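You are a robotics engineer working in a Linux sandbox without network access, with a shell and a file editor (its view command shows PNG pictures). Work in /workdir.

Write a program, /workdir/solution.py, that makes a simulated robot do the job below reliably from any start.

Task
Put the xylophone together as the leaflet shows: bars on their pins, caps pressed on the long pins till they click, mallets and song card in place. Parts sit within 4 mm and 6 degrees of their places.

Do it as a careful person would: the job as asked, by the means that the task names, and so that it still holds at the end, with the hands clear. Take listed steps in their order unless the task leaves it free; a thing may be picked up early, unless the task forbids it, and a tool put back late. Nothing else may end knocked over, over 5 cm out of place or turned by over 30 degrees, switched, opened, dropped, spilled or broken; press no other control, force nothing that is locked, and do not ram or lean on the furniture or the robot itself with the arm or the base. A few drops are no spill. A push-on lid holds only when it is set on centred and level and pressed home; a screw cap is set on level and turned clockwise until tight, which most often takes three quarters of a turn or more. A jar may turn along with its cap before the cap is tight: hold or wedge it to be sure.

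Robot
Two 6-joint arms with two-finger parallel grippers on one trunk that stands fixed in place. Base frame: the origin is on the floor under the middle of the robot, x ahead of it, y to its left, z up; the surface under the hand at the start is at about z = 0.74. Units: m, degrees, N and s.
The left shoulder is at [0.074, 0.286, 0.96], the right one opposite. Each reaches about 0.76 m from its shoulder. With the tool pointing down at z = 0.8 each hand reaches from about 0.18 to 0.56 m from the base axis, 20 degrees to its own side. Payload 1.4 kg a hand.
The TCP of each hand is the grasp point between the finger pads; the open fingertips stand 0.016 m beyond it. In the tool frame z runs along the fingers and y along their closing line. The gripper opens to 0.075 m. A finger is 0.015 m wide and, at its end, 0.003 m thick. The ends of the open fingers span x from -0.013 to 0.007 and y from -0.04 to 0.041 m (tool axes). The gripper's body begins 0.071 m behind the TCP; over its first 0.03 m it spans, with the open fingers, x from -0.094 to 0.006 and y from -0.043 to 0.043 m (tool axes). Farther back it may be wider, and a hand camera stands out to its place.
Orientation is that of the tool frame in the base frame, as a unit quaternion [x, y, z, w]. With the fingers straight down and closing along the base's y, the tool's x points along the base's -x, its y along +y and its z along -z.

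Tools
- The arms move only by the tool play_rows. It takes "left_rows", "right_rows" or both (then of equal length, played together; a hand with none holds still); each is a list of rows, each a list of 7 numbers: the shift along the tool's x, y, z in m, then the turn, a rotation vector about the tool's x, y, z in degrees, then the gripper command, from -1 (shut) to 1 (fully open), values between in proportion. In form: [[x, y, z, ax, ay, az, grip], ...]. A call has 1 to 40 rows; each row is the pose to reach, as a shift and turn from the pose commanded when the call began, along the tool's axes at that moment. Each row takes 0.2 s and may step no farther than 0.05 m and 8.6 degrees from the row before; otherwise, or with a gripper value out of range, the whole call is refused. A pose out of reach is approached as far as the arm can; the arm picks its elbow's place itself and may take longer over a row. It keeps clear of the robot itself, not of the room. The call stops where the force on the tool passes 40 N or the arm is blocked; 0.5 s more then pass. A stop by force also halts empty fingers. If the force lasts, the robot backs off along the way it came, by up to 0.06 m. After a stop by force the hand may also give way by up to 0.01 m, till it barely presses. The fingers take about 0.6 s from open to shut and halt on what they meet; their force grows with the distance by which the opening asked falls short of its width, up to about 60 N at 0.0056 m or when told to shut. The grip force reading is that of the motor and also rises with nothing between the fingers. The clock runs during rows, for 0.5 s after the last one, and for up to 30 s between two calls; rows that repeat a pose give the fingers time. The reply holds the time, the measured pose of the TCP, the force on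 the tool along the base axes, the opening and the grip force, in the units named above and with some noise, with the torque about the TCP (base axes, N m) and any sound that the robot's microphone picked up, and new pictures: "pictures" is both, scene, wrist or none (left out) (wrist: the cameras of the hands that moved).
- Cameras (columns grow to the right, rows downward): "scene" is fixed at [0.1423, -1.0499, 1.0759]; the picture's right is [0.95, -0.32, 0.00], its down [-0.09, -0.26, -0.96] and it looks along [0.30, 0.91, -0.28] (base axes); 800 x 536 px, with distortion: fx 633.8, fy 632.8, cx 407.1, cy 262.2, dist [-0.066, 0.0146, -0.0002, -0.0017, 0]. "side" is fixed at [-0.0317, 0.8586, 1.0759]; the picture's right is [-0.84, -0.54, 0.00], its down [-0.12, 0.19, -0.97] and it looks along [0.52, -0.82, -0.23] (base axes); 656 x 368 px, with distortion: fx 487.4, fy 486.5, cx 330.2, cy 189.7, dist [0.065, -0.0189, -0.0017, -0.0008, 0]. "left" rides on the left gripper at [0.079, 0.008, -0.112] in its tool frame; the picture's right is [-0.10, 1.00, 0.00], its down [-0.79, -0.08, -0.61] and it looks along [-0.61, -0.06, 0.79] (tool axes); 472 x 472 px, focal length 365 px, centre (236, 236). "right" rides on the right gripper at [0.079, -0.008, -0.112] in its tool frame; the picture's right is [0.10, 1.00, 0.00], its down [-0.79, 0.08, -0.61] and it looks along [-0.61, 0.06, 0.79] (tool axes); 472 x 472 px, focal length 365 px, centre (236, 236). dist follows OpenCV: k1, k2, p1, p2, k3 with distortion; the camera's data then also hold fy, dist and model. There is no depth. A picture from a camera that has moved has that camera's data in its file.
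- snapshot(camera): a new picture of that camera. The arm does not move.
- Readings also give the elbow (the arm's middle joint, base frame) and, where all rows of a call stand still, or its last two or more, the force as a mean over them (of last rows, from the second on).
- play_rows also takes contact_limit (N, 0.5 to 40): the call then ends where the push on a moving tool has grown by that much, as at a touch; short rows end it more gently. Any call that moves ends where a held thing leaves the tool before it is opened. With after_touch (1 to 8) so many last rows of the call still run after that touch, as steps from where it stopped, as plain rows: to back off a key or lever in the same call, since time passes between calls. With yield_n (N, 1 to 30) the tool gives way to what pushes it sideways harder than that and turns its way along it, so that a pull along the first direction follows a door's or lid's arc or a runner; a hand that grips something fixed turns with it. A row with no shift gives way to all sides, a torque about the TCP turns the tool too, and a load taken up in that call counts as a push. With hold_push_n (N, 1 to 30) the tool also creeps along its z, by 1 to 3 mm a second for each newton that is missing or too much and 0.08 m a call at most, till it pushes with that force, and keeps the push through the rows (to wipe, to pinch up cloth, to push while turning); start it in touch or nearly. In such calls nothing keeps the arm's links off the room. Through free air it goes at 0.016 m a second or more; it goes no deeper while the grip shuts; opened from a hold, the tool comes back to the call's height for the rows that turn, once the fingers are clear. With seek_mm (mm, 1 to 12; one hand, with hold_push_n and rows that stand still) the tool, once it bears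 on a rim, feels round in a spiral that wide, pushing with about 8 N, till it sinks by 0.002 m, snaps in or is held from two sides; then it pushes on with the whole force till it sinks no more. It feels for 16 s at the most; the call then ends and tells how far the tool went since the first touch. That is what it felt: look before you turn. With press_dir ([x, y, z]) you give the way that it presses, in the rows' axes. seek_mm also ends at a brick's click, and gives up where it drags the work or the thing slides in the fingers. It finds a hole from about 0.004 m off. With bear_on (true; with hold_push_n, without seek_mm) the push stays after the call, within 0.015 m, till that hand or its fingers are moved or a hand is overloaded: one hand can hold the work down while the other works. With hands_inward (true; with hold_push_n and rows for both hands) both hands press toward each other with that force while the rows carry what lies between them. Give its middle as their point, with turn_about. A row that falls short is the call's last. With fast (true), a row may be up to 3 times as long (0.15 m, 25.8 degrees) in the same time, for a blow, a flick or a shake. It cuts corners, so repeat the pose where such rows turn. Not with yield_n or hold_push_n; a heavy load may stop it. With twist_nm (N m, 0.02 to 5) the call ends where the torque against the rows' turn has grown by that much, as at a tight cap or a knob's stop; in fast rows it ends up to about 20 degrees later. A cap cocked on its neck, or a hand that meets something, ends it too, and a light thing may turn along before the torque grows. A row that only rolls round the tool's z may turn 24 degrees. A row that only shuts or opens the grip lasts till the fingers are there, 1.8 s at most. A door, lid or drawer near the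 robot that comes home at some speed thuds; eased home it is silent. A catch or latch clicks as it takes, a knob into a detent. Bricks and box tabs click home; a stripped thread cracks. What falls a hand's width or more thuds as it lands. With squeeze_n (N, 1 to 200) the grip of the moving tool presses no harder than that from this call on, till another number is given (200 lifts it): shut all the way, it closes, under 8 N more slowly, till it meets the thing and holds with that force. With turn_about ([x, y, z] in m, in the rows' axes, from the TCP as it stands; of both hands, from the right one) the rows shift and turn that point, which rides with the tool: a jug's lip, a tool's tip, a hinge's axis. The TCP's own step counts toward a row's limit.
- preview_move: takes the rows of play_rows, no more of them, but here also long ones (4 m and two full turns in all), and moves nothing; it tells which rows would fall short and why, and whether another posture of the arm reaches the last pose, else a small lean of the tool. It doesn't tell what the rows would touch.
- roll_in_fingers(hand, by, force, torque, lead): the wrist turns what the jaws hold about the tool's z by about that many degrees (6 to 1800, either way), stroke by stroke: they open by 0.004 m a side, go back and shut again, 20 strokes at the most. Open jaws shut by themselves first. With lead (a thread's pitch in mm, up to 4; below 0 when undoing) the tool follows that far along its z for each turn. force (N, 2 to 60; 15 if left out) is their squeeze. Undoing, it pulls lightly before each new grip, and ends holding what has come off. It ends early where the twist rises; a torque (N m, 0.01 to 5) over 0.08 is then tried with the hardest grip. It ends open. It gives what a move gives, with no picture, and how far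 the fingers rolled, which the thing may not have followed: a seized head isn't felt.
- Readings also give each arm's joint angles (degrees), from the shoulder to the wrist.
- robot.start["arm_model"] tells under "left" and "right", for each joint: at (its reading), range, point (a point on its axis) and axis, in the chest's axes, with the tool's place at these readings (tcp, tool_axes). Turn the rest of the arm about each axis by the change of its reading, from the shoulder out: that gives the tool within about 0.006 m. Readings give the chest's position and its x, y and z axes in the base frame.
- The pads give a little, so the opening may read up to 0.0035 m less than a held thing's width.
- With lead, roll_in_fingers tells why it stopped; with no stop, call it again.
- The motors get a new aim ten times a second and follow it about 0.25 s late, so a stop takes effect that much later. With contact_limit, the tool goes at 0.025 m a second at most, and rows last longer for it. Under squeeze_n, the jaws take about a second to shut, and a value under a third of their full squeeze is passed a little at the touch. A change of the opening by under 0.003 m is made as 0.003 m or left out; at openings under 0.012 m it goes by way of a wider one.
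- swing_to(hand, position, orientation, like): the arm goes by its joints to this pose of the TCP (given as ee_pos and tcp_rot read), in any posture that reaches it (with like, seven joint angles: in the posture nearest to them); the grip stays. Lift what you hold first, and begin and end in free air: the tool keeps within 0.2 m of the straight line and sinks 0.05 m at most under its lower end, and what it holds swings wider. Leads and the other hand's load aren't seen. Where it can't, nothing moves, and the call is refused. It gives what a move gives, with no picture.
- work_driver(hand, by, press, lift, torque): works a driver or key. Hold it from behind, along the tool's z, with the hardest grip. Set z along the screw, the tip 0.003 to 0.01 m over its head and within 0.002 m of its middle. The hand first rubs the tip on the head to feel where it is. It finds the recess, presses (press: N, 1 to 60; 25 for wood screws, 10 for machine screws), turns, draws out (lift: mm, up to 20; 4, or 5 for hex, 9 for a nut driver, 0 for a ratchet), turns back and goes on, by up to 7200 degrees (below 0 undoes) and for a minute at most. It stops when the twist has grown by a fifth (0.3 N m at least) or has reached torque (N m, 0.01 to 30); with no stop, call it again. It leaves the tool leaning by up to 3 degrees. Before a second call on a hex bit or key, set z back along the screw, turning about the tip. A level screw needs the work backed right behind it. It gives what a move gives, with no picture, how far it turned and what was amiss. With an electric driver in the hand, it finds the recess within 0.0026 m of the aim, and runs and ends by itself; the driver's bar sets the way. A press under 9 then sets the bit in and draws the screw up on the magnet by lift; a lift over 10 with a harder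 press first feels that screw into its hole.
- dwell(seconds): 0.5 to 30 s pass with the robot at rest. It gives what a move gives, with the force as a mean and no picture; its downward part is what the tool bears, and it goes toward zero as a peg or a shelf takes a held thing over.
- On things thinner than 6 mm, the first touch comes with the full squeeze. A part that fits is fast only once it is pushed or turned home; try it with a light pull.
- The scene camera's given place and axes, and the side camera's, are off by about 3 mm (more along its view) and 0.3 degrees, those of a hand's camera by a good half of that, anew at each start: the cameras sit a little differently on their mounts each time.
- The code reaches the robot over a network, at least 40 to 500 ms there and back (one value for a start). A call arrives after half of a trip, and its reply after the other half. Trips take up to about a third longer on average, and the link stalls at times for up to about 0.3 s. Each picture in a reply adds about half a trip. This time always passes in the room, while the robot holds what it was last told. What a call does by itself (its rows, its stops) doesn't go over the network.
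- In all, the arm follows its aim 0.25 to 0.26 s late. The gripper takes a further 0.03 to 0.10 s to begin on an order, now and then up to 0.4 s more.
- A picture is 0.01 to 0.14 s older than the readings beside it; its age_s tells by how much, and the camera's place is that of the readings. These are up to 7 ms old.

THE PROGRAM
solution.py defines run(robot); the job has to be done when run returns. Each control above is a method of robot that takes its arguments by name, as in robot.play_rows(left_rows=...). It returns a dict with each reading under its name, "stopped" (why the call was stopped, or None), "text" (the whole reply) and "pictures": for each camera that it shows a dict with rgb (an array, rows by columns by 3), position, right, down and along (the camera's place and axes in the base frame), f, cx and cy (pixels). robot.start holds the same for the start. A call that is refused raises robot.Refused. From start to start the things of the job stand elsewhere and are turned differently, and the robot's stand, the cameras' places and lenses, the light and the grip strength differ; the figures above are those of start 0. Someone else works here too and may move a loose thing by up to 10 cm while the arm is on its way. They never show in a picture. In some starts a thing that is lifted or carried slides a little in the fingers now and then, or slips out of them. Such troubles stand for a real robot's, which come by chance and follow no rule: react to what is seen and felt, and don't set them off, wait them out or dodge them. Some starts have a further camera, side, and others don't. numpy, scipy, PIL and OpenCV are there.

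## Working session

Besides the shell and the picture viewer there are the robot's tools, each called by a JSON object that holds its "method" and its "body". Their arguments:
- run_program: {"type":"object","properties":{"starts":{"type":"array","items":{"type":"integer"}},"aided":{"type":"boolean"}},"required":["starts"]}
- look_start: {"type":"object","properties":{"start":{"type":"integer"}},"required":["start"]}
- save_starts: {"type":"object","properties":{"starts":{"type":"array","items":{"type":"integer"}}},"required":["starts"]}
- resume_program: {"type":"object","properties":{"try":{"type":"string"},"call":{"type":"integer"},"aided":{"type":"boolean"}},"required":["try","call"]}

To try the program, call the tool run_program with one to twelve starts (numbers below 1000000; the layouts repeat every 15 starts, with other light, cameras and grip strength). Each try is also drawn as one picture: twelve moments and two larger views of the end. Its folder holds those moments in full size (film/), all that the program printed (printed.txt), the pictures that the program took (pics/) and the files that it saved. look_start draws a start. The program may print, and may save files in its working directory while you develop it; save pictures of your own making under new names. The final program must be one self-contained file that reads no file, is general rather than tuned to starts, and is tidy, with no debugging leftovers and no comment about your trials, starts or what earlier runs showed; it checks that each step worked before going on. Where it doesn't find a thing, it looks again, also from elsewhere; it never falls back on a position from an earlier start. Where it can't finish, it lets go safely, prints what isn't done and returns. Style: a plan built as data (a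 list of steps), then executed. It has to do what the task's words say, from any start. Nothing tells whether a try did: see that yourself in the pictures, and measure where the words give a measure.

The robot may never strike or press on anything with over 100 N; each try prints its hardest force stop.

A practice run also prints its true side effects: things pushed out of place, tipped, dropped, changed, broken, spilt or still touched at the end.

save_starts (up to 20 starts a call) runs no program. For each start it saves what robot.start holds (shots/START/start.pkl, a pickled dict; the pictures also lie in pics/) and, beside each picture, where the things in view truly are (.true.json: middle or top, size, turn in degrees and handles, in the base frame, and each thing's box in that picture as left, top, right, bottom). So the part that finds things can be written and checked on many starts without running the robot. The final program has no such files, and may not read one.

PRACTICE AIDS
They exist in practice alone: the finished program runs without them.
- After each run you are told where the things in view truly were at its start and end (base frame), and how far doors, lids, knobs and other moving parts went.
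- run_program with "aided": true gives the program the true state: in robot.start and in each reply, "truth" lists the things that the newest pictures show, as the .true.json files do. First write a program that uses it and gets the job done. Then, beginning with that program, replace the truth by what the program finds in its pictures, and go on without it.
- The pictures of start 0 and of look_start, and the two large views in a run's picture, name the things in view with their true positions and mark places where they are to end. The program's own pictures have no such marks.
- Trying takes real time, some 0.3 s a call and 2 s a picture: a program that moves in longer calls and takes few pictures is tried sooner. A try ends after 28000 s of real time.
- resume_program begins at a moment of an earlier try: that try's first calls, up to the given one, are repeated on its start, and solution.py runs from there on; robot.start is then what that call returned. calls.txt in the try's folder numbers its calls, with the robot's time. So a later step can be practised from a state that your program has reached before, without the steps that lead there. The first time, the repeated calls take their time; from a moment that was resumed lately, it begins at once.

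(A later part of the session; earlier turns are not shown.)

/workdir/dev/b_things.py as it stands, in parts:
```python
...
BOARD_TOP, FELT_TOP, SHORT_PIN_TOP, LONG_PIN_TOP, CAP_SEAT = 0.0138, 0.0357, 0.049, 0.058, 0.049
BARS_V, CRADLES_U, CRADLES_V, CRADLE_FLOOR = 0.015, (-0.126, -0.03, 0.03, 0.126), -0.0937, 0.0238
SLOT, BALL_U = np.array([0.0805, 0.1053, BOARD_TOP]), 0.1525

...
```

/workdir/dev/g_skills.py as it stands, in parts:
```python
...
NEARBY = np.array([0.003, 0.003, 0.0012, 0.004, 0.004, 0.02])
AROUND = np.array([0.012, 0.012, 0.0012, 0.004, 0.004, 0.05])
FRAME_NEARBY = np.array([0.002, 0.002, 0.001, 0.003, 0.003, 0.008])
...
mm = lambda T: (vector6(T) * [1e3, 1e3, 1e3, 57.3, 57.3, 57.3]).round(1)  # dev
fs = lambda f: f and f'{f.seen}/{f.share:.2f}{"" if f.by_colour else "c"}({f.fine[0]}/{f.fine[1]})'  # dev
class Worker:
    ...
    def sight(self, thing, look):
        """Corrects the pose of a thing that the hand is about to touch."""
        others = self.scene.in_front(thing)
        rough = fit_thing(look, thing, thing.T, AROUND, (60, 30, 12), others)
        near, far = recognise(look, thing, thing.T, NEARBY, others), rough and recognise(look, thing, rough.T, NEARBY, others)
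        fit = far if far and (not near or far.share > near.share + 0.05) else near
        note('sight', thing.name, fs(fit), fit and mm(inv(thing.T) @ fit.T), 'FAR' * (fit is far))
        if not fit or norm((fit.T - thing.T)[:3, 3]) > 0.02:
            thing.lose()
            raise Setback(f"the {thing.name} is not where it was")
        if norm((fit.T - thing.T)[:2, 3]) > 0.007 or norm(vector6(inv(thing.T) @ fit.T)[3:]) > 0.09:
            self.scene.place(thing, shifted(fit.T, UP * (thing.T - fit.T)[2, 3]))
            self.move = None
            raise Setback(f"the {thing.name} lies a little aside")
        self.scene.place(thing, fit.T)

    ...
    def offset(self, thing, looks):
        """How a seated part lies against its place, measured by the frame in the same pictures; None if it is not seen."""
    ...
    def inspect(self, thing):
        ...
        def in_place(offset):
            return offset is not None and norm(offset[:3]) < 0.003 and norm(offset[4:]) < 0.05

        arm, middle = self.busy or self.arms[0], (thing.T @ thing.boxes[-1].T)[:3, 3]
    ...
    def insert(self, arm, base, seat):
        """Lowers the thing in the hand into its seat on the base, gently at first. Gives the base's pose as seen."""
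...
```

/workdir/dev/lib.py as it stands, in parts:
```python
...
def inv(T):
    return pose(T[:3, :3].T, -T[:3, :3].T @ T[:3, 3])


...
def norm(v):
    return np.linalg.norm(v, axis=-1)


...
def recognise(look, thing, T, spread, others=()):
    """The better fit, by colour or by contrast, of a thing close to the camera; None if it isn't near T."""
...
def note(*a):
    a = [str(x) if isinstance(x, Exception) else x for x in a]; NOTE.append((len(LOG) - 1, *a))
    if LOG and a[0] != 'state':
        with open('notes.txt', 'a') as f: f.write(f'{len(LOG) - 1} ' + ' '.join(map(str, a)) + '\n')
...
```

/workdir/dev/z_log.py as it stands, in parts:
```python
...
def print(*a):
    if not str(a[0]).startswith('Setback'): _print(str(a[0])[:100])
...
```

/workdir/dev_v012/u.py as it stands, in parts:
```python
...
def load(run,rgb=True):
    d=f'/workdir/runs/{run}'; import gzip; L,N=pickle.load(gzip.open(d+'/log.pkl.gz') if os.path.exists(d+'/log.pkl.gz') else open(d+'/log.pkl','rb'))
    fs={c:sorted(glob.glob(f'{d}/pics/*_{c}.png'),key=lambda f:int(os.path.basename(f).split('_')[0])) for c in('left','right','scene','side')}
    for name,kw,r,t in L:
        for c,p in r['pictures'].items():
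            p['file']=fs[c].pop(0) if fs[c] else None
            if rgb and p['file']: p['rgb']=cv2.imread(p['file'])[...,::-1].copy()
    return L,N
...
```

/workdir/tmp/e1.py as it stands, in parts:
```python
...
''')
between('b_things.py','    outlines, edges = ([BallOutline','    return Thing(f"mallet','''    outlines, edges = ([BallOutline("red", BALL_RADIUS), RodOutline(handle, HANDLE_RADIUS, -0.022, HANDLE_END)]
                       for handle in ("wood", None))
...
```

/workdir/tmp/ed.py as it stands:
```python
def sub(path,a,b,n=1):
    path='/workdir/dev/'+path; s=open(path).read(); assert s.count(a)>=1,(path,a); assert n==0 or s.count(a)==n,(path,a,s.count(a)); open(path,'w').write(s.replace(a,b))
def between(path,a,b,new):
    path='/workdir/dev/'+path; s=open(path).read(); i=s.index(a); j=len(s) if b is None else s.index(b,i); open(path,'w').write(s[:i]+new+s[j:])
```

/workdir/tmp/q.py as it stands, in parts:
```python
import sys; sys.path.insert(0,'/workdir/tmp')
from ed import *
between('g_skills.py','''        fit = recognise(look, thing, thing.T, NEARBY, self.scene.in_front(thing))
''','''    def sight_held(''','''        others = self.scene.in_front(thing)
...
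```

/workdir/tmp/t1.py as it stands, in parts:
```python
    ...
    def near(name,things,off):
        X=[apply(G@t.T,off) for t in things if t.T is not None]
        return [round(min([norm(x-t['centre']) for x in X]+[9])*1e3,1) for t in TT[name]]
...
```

```bash
cd /workdir; cat > tmp/e.py <<'E'
import sys; sys.path.insert(0,'/workdir/tmp')
from ed import *
sub('g_skills.py','''        near, far = recognise(look, thing, thing.T, NEARBY, others), rough and recognise(look, thing, rough.T, NEARBY, others)
        fit = far if far and (not near or far.share > near.share + 0.05) else near
        note('sight', thing.name, fs(fit), fit and mm(inv(thing.T) @ fit.T), 'FAR' * (fit is far))
''','''        fit = recognise(look, thing, thing.T, NEARBY, others)
        for spread, better_by in ((NEARBY, 0.05), (SAGGED, 0.12)) if rough else ():
            rival = recognise(look, thing, rough.T, spread, others)
            if rival and (not fit or rival.share > fit.share + better_by):
                fit = rival
        note('sight', thing.name, fs(fit), fit and mm(inv(thing.T) @ fit.T))
''')
sub('g_skills.py','''AROUND = np.array''','''SAGGED = np.array([0.004, 0.004, 0.004, 0.004, 0.004, 0.02])
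AROUND = np.array''')
sub('g_skills.py','''            return offset is not None and norm(offset[:3]) < 0.003 and norm(offset[4:]) < 0.05
''','''            limit = 0.0022 if thing.kind == "mallet" else 0.003
            return offset is not None and norm(offset[:3]) < limit and norm(offset[4:]) < 0.05
''')
sub('b_things.py','np.array([0.0805, 0.1053, BOARD_TOP])','np.array([0.08, 0.1053, BOARD_TOP])')
E
python tmp/e.py; grep -h "OFFSET mallet" runs/01[45]*/notes.txt | sed 's/.*\[//;s/\]//' | awk '{n=sqrt($1*$1+$2*$2+$3*$3); printf "%.1f(%.1f) ", n,$1} END{print ""}'; awk '$1>=225 && $1<=250' runs/015_start80/notes.txt | cut -c1-190; awk '$1>=232 && $1<=243' runs/015_start80/calls.txt | cut -c1-200
```

```text
0.6(-0.5) 0.5(0.1) 0.5(-0.2) 2.6(2.6) 1.2(1.1) 1.0(0.5) 1.3(1.2) 2.5(2.5) 1.1(0.2) 2.1(-0.3) 1.7(-1.5) 2.5(2.5) 0.9(-0.9) 1.8(1.6) 1.6(1.6) 0.3(-0.3) 2.2(2.2) 3.1(2.6) 1.4(1.4) 0.7(0.2) 1.2(-0.9) 1.7(-1.1) 1.2(1.0) 0.2(-0.1) 1.5(-1.2) 0.9(0.5) 2.0(-1.8) 1.6(1.5) 1.4(0.7) 1.4(1.3) 1.0(-0.8) 0.8(0.7) 0.4(-0.3) 1.1(1.0) 0.8(-0.8) 1.4(-0.6) 1.2(0.9) 1.4(-0.8) 1.7(1.6) 1.9(1.8) 3.4(3.2) 0.8(-0.5) 1.7(1.6) 1.3(0.0) 0.9(0.5) 1.0(-0.4) 0.8(-0.3) 1.7(-1.5) 1.3(1.1) 1.1(-1.1) 0.8(0.7) 2.0(-1.9) 0.8(0.8) 2.3(-2.2) 0.8(0.8) 1.3(-1.1) 0.9(0.8) 1.8(1.0) 1.8(1.7) 0.9(-0.3) 2.9(-2.8) 2.2(2.2) 2.9(-2.9) 1.4(1.2) 0.7(-0.1) 0.7(-0.5) 1.7(0.0) 0.7(-0.4) 2.0(2.0) 1.8(1.5) 1.4(1.4) 2.1(2.0) 
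226 sight green bar 121/0.98(34/37) [-0.4 -2.  -0.6 -0.  -0.1 -0.1] 
238 EVENT stopped in row 5 (right hand): the force on the tool passed its limit at 40 N (the readings are from after the stop); the commanded pose is now the measured one None
238 SETBACK put the green bar on its pins the right arm was stopped: stopped in row 5 (right hand): the force on the tool passed its limit at 40 N (the readings are from after the stop); the
239 GRASP green bar right [ 0.3269 -0.4133  0.7394] tilt 10 cost 1.5 to [0.3851 0.0639 0.7757]
242 sight green bar None None FAR
242 SETBACK put the green bar on its pins the green bar is not where it was
250 found green bar [ 0.2914 -0.3536  0.7401] 80 [225, 180]
250 GRASP green bar right [ 0.2914 -0.3536  0.7401] tilt 20 cost 1.6 to [0.3851 0.0639 0.7757]
232 422.0 s play_rows
233 423.6 s play_rows
234 425.2 s play_rows
235 426.8 s play_rows
236 428.4 s play_rows
237 430.0 s play_rows
238 431.8 s play_rows
239 433.6 s play_rows
240 434.5 s swing_to
241 435.7 s play_rows
242 435.8 s snapshot
243 437.8 s play_rows
```

```bash
cd /workdir; cat dev/e_arm.py dev/h_run.py
```

```text
# ----------------------------------------------------------------------------- moving an arm

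FRICTION = np.array([0.38, 0.34, 0.7, 0.8, 0.7, 0.7])
DROOP = np.array([0.0, 0.15, 0.15, 0.0, 0.0, 0.0])
RUN_UP = np.array([0.7, 0.8, 1.0, 1.3, 1.0, 1.0])
SHOULDER = np.eye(6)[1]
FINE_JOINTS = [0, 1, 3, 5]


class Setback(Exception):
    """A step did not go as planned."""


class Arm(ArmModel):
    """One arm. q is what its joints read, aim is what they were last told; it has the thing held at the pose hold.

    first_hold is how the thing was taken.
    """

    def __init__(self, robot, hand):
        super().__init__(hand)
        self.robot, self.grip, self.held, self.hold, self.first_hold = robot, 1.0, None, None, None
        self.q = self.aim = np.delete(robot.start[hand + "_joint angles"], 2)
        self.in_step, self.heard = False, ""
        self.read(robot.start)

    def read(self, reply):
        q = np.delete(reply[self.hand + "_joint angles"], 2)
        J = np.radians(jacobian(self.hand, q)[:3])
        q = q + J.T @ np.linalg.solve(J @ J.T + 6e-6 * np.eye(3), reply[self.hand + "_ee_pos"] - forward(self.hand, q)[:3, 3])
        self.slack, self.q = np.clip(self.slack + (q - self.q) / 0.5, -1, 1), q
        self.reply, self.opening = reply, reply[self.hand + "_opening"]
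        self.heard += str(reply.get("heard") or "")

    @property
    def T(self):
        return self.tool(self.q, self.slack)

    def look(self):
        return Look(self, self.robot.snapshot(camera=self.hand)["pictures"][self.hand], self.opening)

    def swing(self, q):
        """Goes to these joint angles whatever the aim was, which also makes the aim known."""
        T = forward(self.hand, q)
        self.read(self.robot.swing_to(hand=self.hand, position=T[:3, 3].tolist(), like=np.insert(q, 2, 0).tolist(),
                                      orientation=Rot.from_matrix(T[:3, :3]).as_quat().tolist()))
        self.aim, self.in_step = q, not self.reply["stopped"]

    def rows_between(self, a, b):
        move = jacobian(self.hand, (a + b) / 2) @ np.radians(b - a)
        return max(norm(move[:3]) / 0.036, np.degrees(norm(move[3:])) / 7, np.abs(b - a).max() / 7)

    def play(self, path, **options):
        """Takes the aim through these joint angles, in a row each or more."""
        aims = [self.aim]
        for q in path:
            aims += list(np.linspace(aims[-1], q, int(self.rows_between(aims[-1], q)) + 2)[1:])
        for first in range(1, len(aims), 22):
            origin, part = inv(forward(self.hand, self.aim)), aims[first:first + 22]
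            moves = [vector6(origin @ forward(self.hand, q)) for q in part]
            rows = [[*move[:3].tolist(), *np.degrees(move[3:]).tolist(), self.grip] for move in moves]
            self.read(self.robot.play_rows(**{self.hand + "_rows": rows}, **options))
            short = re.search(r"out of reach\D*(\d+)", self.reply["text"])
            self.aim = self.q if self.reply["stopped"] else aims[first + int(short[1]) - 2] if short else part[-1]
            if self.reply["stopped"] or short:
                self.in_step = False
                raise Setback(f"the {self.hand} arm was stopped: {self.reply['stopped'] or 'out of reach'}")

    def aim_for(self, q, way=0.0, force=(0, 0, 0), torque=(0, 0, 0)):
        """The aim at which the joints, coming this way, rest at q while the tool pushes with this force."""
        friction = FRICTION + 0.1 * SHOULDER * np.abs(gravity_torque(self.hand, q))
        load = jacobian(self.hand, q).T @ np.r_[force, torque]
        return q + friction * np.clip(way, -1, 1) - DROOP + np.degrees(load / STIFFNESS)

    def follow(self, corners):
        """Goes through these joint angles at an even pace, easing in and out."""
        corners = np.array([self.q, *corners])
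        marks = np.r_[0, np.cumsum([self.rows_between(a, b) + 1e-6 for a, b in zip(corners, corners[1:])])]
        pace = np.r_[0.5, np.ones(int(marks[-1] / 0.85)), 0.5, 0.2]
        points = np.array([np.interp(np.r_[0, np.cumsum(pace)] / pace.sum() * marks[-1], marks, c) for c in corners.T]).T
        ways = np.diff(points, axis=0) / pace[:, None] / 0.3
        self.play([self.aim_for(q, way) for q, way in zip(points[1:], ways)])

    def glide(self, T, force=(0, 0, 0), torque=(0, 0, 0), step=0.008, rest=1):
        """Moves the tool straight to the pose T."""
        start, goal = self.T, self.angles(T, self.slack)
        if not margin(goal) > 0:
            raise Setback(f"the {self.hand} arm cannot reach there")
        move = vector6(inv(start) @ T)
        shares = np.linspace(0, 1, int(max(norm(move[:3]) / step, norm(move[3:]) / 0.05)) + 2)
        points = [self.angles(start @ step6(move * s), self.slack) for s in shares]
        aims = [self.aim_for(q, (goal - self.q) / 0.4, force, torque) for q in points if margin(q) > 0]
        self.play(aims + aims[-1:] * rest)

    def grips(self, thing):
        return 0.5 * WIDTH[thing.kind] - 0.0005 < self.opening < WIDTH[thing.kind] + 0.004

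    def rise(self, height):
        self.glide(self.raised(self.T, height), step=0.012, rest=0)

    def raised(self, T, height, pull=0.0):
        """The pose T lifted, and drawn toward the shoulder as far as it takes to be in reach."""
        inward = unit((PAN_AXIS[self.hand] - T[:3, 3]) * (1, 1, 0))
        for extra in np.arange(0, 0.2, 0.005):
            lifted = shifted(T, UP * height + inward * (pull + extra))
            if self.angles(lifted)[2] > min(40, self.angles(T)[2]):
                break
        return lifted

    def set_grip(self, opening, **options):
        """Opens or shuts the fingers while the joints stay at ease."""
        self.grip = float(np.clip(opening / 0.0375 - 1, -1, 1))
        self.play([self.aim_for(self.q)] * 4, **options)

    def landing(self, T, point, turn_tolerance=0.0):
        """What the fine joints lack for the tool to head about as in T, with this point of it where T has it.

        Also gives by how much the point would miss, sideways, and the heading, if only the shoulder went on.
        """
        now = self.T
        J = np.radians(jacobian(self.hand, self.q + self.bend(self.q, self.slack)))
        J = np.r_[J[:3] + np.cross(J[3:].T, now[:3, :3] @ point).T, J[5:]][:, FINE_JOINTS]
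        miss = np.r_[apply(T, point) - apply(now, point), rotvec(T[:3, :3] @ now[:3, :3].T)[2]]
        lack = np.zeros(6)
        lack[FINE_JOINTS] = np.linalg.solve(J, miss * (1, 1, 1, abs(miss[3]) > np.radians(turn_tolerance)))
        miss = miss - J[:, 1] * miss[2] / J[2, 1]
        return lack, norm(miss[:2]), abs(np.degrees(miss[3])), np.abs(lack[FINE_JOINTS]) * norm(J[:2].T)

    def poise(self, T, point, tolerance, turn_tolerance=2.0, gap=0.7):
        """Trims the joints till lowering the shoulder, by about gap degrees, will land the tool's point as in T.

        The joints stick and slip, so each trim takes a run-up, and is tried till it comes out close enough.
        """
        bias = np.zeros(6)
        for attempt in range(14):
            lack, miss, turn, shares = self.landing(T, point, 0.7 * turn_tolerance)
            if miss < tolerance * (1 + 0.05 * attempt) and turn < turn_tolerance and lack[1] > 0.25:
                break
            lack[1] -= gap
            moving = np.zeros(6, bool)
            moving[FINE_JOINTS] = (shares[0] > 0.6 * tolerance, abs(lack[1]) > gap - 0.25,
                                   shares[2] > 0.6 * tolerance, turn > 0.7 * turn_tolerance)
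            moving[3] |= not moving.any()
            goal = self.q + lack * moving
            back = np.minimum(goal - RUN_UP * moving, self.q)
            end = self.aim_for(goal + bias * moving, 1.0 * moving)
            self.play([self.aim_for(back, -1.0 * (back < self.q))] * 2 + [self.aim_for(back, 1.0 * moving), end, end])
            bias += 0.4 * np.clip(goal - self.q, -0.6, 0.6) * moving
        if attempt > 3: note('poise', attempt, round(miss * 1e3, 2), round(turn, 2), lack.round(2))

    def lower(self, degrees, force=0.0):
        """Turns the shoulder alone, which takes the tool down; what it meets there gets about this force."""
        load = np.degrees(-force * jacobian(self.hand, self.q)[2, 1] / STIFFNESS[1])
        first, last = (self.aim_for(self.q + SHOULDER * d, SHOULDER) for d in (0, degrees + load))
        self.play([*np.linspace(first, last, int((degrees + load) / 0.4) + 2), last])


# ----------------------------------------------------------------------------- the plan

MALLETS = ("first", "second")
PLAN = ([("look over the table", Worker.survey, ()), ("bring the frame within reach", Worker.settle_frame, ())]
        + [(f"put the {colour} bar on its pins", Worker.install, ("bar", i)) for i, colour in enumerate(COLOURS)]
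        + [(f"press a cap on the {colour} bar's long pin", Worker.install, ("cap", i)) for i, colour in enumerate(COLOURS)]
        + [("bring the cradles and the slot within reach", Worker.settle_frame, ())]
        + [(f"lay the {which} mallet in its cradles", Worker.install, ("mallet", i)) for i, which in enumerate(MALLETS)]
        + [("stand the song card in its slot", Worker.install, ("card", 0))]
        + [(f"see that the {which} mallet still lies right", Worker.install, ("mallet", i)) for i, which in enumerate(MALLETS)])
# Each of these is tried at the end, whatever became of the one before.
LEAVING = [Worker.back_off, Worker.empty_hands, Worker.back_off, Worker.lay_down, Worker.park, Worker.back_off, Worker.park]
TRIES = 12


def carry_out(worker, robot, words, skill, arguments):
    """Tries a step till it works, and tells whether it did."""
    worker.planner.shunned = []
    for attempt in range(TRIES):
        try:
            if attempt:
                worker.recover(thorough=attempt % 3 == 0)
            skill(worker, *arguments)
            return True
        except (Setback, robot.Refused) as setback:
            note('SETBACK', words, setback)
            print(f"Setback: {setback}.")
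    return False


def run(robot):
    worker, steps = Worker(robot), list(PLAN)
    while steps and carry_out(worker, robot, *steps[0]):
        save_state(worker, steps[0][0])  # dev
        steps.pop(0)
    save_state(worker, 'end')  # dev
    for skill in LEAVING:
        with suppress(Setback, robot.Refused):
            skill(worker)
    print("Not done: " + "; ".join(words for words, _, _ in steps) + "." if steps else "The xylophone is put together.")
```

```bash
cd /workdir; cat > tmp/x1.py <<'E'
import sys; sys.path.insert(0,'/workdir/dev')
from u import *
run,a,b=sys.argv[1],int(sys.argv[2]),int(sys.argv[3]); h=sys.argv[4]
L,N=load(run,False)
for i in range(a,b):
    n,k,r,t=L[i]
    if h+'_ee_pos' in r: print(i,n,np.array(r[h+'_ee_pos']),np.array(r[h+'_ft_force']),r[h+'_opening'],r.get('heard'),len(k.get(h+'_rows',[])))
E
python tmp/x1.py 015_start80 224 243 right; cat tmp/v3.py; grep -n "226 \|22[0-5] " runs/015_start80/notes.txt | head -5 | cut -c1-200
```

```text
224 play_rows [ 0.27   -0.4528  0.9809] [ 2.6 -1.9  0.8] 0.0326 None 0
225 play_rows [ 0.3252 -0.4133  0.8096] [ 0.  -0.7  1.7] 0.0477 None 16
227 play_rows [ 0.3251 -0.4133  0.7841] [-1.  -0.1  2.3] 0.0477 None 5
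228 play_rows [ 0.3257 -0.4135  0.7673] [ 0.2 -1.   5.1] 0.0478 None 7
229 play_rows [ 0.3262 -0.4136  0.7671] [-5.2 -0.3  7.7] 0.0478 None 5
230 play_rows [ 0.3261 -0.4132  0.7669] [-4.2 -0.4  7.4] 0.0478 None 5
231 play_rows [ 0.3264 -0.4133  0.7667] [-3.4 -0.1  9.6] 0.0478 None 5
232 play_rows [ 0.3265 -0.414   0.7667] [-3.4  1.1 12. ] 0.0478 None 5
233 play_rows [ 0.3269 -0.4137  0.7666] [-2.7  0.  12.9] 0.0478 None 5
234 play_rows [ 0.3274 -0.4136  0.7661] [-5.1 -0.1 12.9] 0.0478 None 5
235 play_rows [ 0.3275 -0.4151  0.7657] [-3.7  2.4 12.5] 0.0478 None 5
236 play_rows [ 0.3282 -0.4135  0.7655] [-4.2 -0.2 13.8] 0.0478 None 5
237 play_rows [ 0.3283 -0.4148  0.7651] [-3.8  1.3 14.1] 0.0478 None 5
238 play_rows [ 0.3305 -0.4142  0.7579] [-1.2  0.5  3.1] 0.0477 None 5
239 play_rows [ 0.3324 -0.415   0.8075] [-1.1  0.1 -2.8] 0.0477 None 6
240 swing_to [ 0.3303 -0.414   0.8076] [ 1.5 -0.2 -0.4] 0.0477 None 0
241 play_rows [ 0.3302 -0.3943  0.8095] [ 4.2 -2.3 -2.1] 0.0477 None 3
import sys; sys.path.insert(0,'/workdir/dev')
from u import *
L,N=load(sys.argv[1]); S={i:p['rgb'] for i,(n,k,r,t) in enumerate(L) for c,p in r['pictures'].items() if n=='snapshot'}
ks=[k for k in S if int(sys.argv[2])<=k<=int(sys.argv[3])]; z=float(sys.argv[4])
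sheet([label(zoom(S[k],z),k) for k in ks],int(sys.argv[5]) if len(sys.argv)>5 else 4)
4:85 GRASP cap 4 right [ 0.3323 -0.0904  0.7397] tilt 10 cost 0.0 to [ 0.34  -0.225  0.74 ]
84:223 base 224/0.80(82/113) [-0.7 -0.8 -0.4 -0.1 -0.   0. ]
85:223 SEATED yellow bar 119/0.94(31/37) [-2.2  1.3  1.6  0.   0.5  0.1]
86:223 OFFSET yellow bar [-1.8  1.2  1.1 -0.1  0.3  0.1]
87:223 saved put the yellow bar on its pins 404
```

```bash
cd /workdir; grep -h " poise " runs/01[45]*/notes.txt | awk '{print $3}' | sort -n | uniq -c | tr '\n' ';'; echo; sed -n 36,75p runs/015_start74/notes.txt | grep -v " base \| line \| held \| drag " | cut -c1-190; echo; grep -v " base \| line \| held \| drag " runs/015_start71/notes.txt | awk '$1<=260' | grep -A3 "STROKE\|SETBACK" | cut -c1-170 | head -50
```

```text
    108 4;     81 5;     49 6;     37 7;     22 8;     22 9;     10 10;      4 11;      7 12;     26 13;
159 TRY red bar (0, 0) 1.5 [-0.3  0.8 15.5 -0.   0.1  0. ]
160 TRY red bar (0, 0) 3 [-0.5  0.9 -1.   0.1  0.  -0. ]
164 SEATED red bar 109/0.84(32/37) [-1.2  1.  -0.1  0.  -0.2  0. ]
164 OFFSET red bar [-1.   0.9 -0.3 -0.1 -0.2  0. ]
164 saved put the red bar on its pins 322
164 GRASP orange bar right [ 0.6046 -0.5822  0.74  ] tilt 45 cost 10.4 to [ 0.59  -0.225  0.74 ]
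167 sight orange bar 121/0.83c(121/145) [-4.3  5.5  4.3  0.  -0.1  0.4] 
167 SETBACK put the orange bar on its pins the orange bar lies a little aside
168 GRASP green bar right [ 0.6713 -0.3522  0.7401] tilt 38 cost 2.8 to [ 0.565 -0.225  0.74 ]
170 sight green bar 138/0.97(33/38) [ 2.9  3.2  1.9 -0.   0.1  0. ] 
176 shut 0.023 [-1.8 -0.  -1.4  0.1  0.   0.2]
182 PUT green bar [ 0.3 -1.1 -0.1 -0.   0.1 -0.1]
185 GRASP cap 2 right [ 0.5154 -0.4216  0.74  ] tilt 10 cost 0.0 to [ 0.315 -0.375  0.74 ]
187 sight cap 2 60/0.71c(60/84) [-2.   1.   0.9 -0.  -0.   0. ] 
193 shut 0.014 [-1.7  0.8 -0.4  0.2  0.2  0.3]
199 PUT cap 2 [-1.  -0.   0.1 -0.2  0.2  0.2]
202 GRASP blue bar right [ 0.5188 -0.3246  0.7401] tilt 10 cost 0.0 to [ 0.29  -0.275  0.74 ]
204 sight blue bar 128/0.98(34/37) [-0.4 -0.1 -0.7  0.   0.1  0.1] 
209 shut 0.023 [-1.   0.7 -1.1  0.1  0.6 -0.1]
215 PUT blue bar [-1.7  1.   0.4  0.2  0.3 -0.1]
218 HOME [0.3712 0.0058 0.74  ] -88 [0.3712 0.0058 0.74  ]
218 SETBACK put the orange bar on its pins there is no way to bring a bar to its place
219 HOME [0.3712 0.0058 0.74  ] -88 [0.3712 0.0058 0.74  ]
219 SETBACK put the orange bar on its pins there is no way to bring a bar to its place
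276 GRASP orange bar right [ 0.6046 -0.5824  0.74  ] tilt 45 cost 10.5 to [ 0.59  -0.375  0.74 ]
278 sight orange bar 135/0.92c(135/147) [-3.6  4.8  4.1  0.  -0.2  0.2] 
284 shut 0.023 [-1.3 -0.2  0.1  0.2  0.  -0.4]
290 PUT orange bar [ 0.3 -0.   0.4  0.   0.  -0. ]
293 GRASP orange bar right [ 0.5903 -0.375   0.74  ] tilt 20 cost 1.7 to [0.3837 0.1065 0.7751]
295 sight orange bar 122/0.79(36/38) [ 0.1 -0.6 -0.1  0.  -0.  -0.3] 
301 shut 0.023 [-2.3 -1.  -0.6 -0.1  0.   0.2]

85 STROKE yellow bar left press [0.5923 0.1958 0.7401] 85 -> [0.5624 0.1938 0.7401] 85
89 sight yellow bar 145/0.96(34/37) [ 0.3  0.1 -0.6 -0.  -0.  -0. ] 
96 poise 5 0.43 0.03 [-0.04  0.5   0.   -0.01  0.   -0.04]
97 down [ 1.9 -1.6  3.4  0.8  0.8 -0.2] [-1.5046  0.2839 -4.079 ]
--
167 STROKE orange bar right press [ 0.7399 -0.3376  0.7401] 104 -> [ 0.6224 -0.3622  0.7401] 104
171 sight orange bar 150/0.99(35/37) [-0.6  1.3  0.9  0.   0.3 -0.3] 
177 poise 4 0.82 0.08 [-0.06  0.61  0.    0.02  0.   -0.1 ]
178 down [ 6.  -4.1  3.5  0.1  0.3 -0. ] [-1.9829  0.8471 -7.8824]
--
188 SETBACK put the orange bar on its pins the orange bar did not come along
188 STROKE orange bar right press [ 0.7303 -0.3386  0.74  ] 110 -> [ 0.6128 -0.3629  0.74  ] 110
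190 sight orange bar 106/0.97(24/27) [ 0.6 -0.8  1.3 -0.   0.   0. ] 
195 down [ 0.8  2.   4.5 -0.3  0.3  0. ] [ 1.6167  0.9726 -4.6578]
205 found orange bar [ 0.7228 -0.3395  0.74  ] 116 [197, 165]
205 SETBACK put the orange bar on its pins the orange bar did not come along
205 STROKE orange bar right press [ 0.7228 -0.3395  0.74  ] 116 -> [ 0.603  -0.3324  0.74  ] 116
207 sight orange bar 145/0.99(37/39) [ 2.2  2.9 -0.7 -0.   0.2 -0.1] 
212 down [ 3.3 -3.3  2.7  0.3  0.5  0. ] [-1.6674 -0.2905 -5.2044]
233 found orange bar [ 0.6047 -0.3283  0.7399] 128 [260, 213]
```

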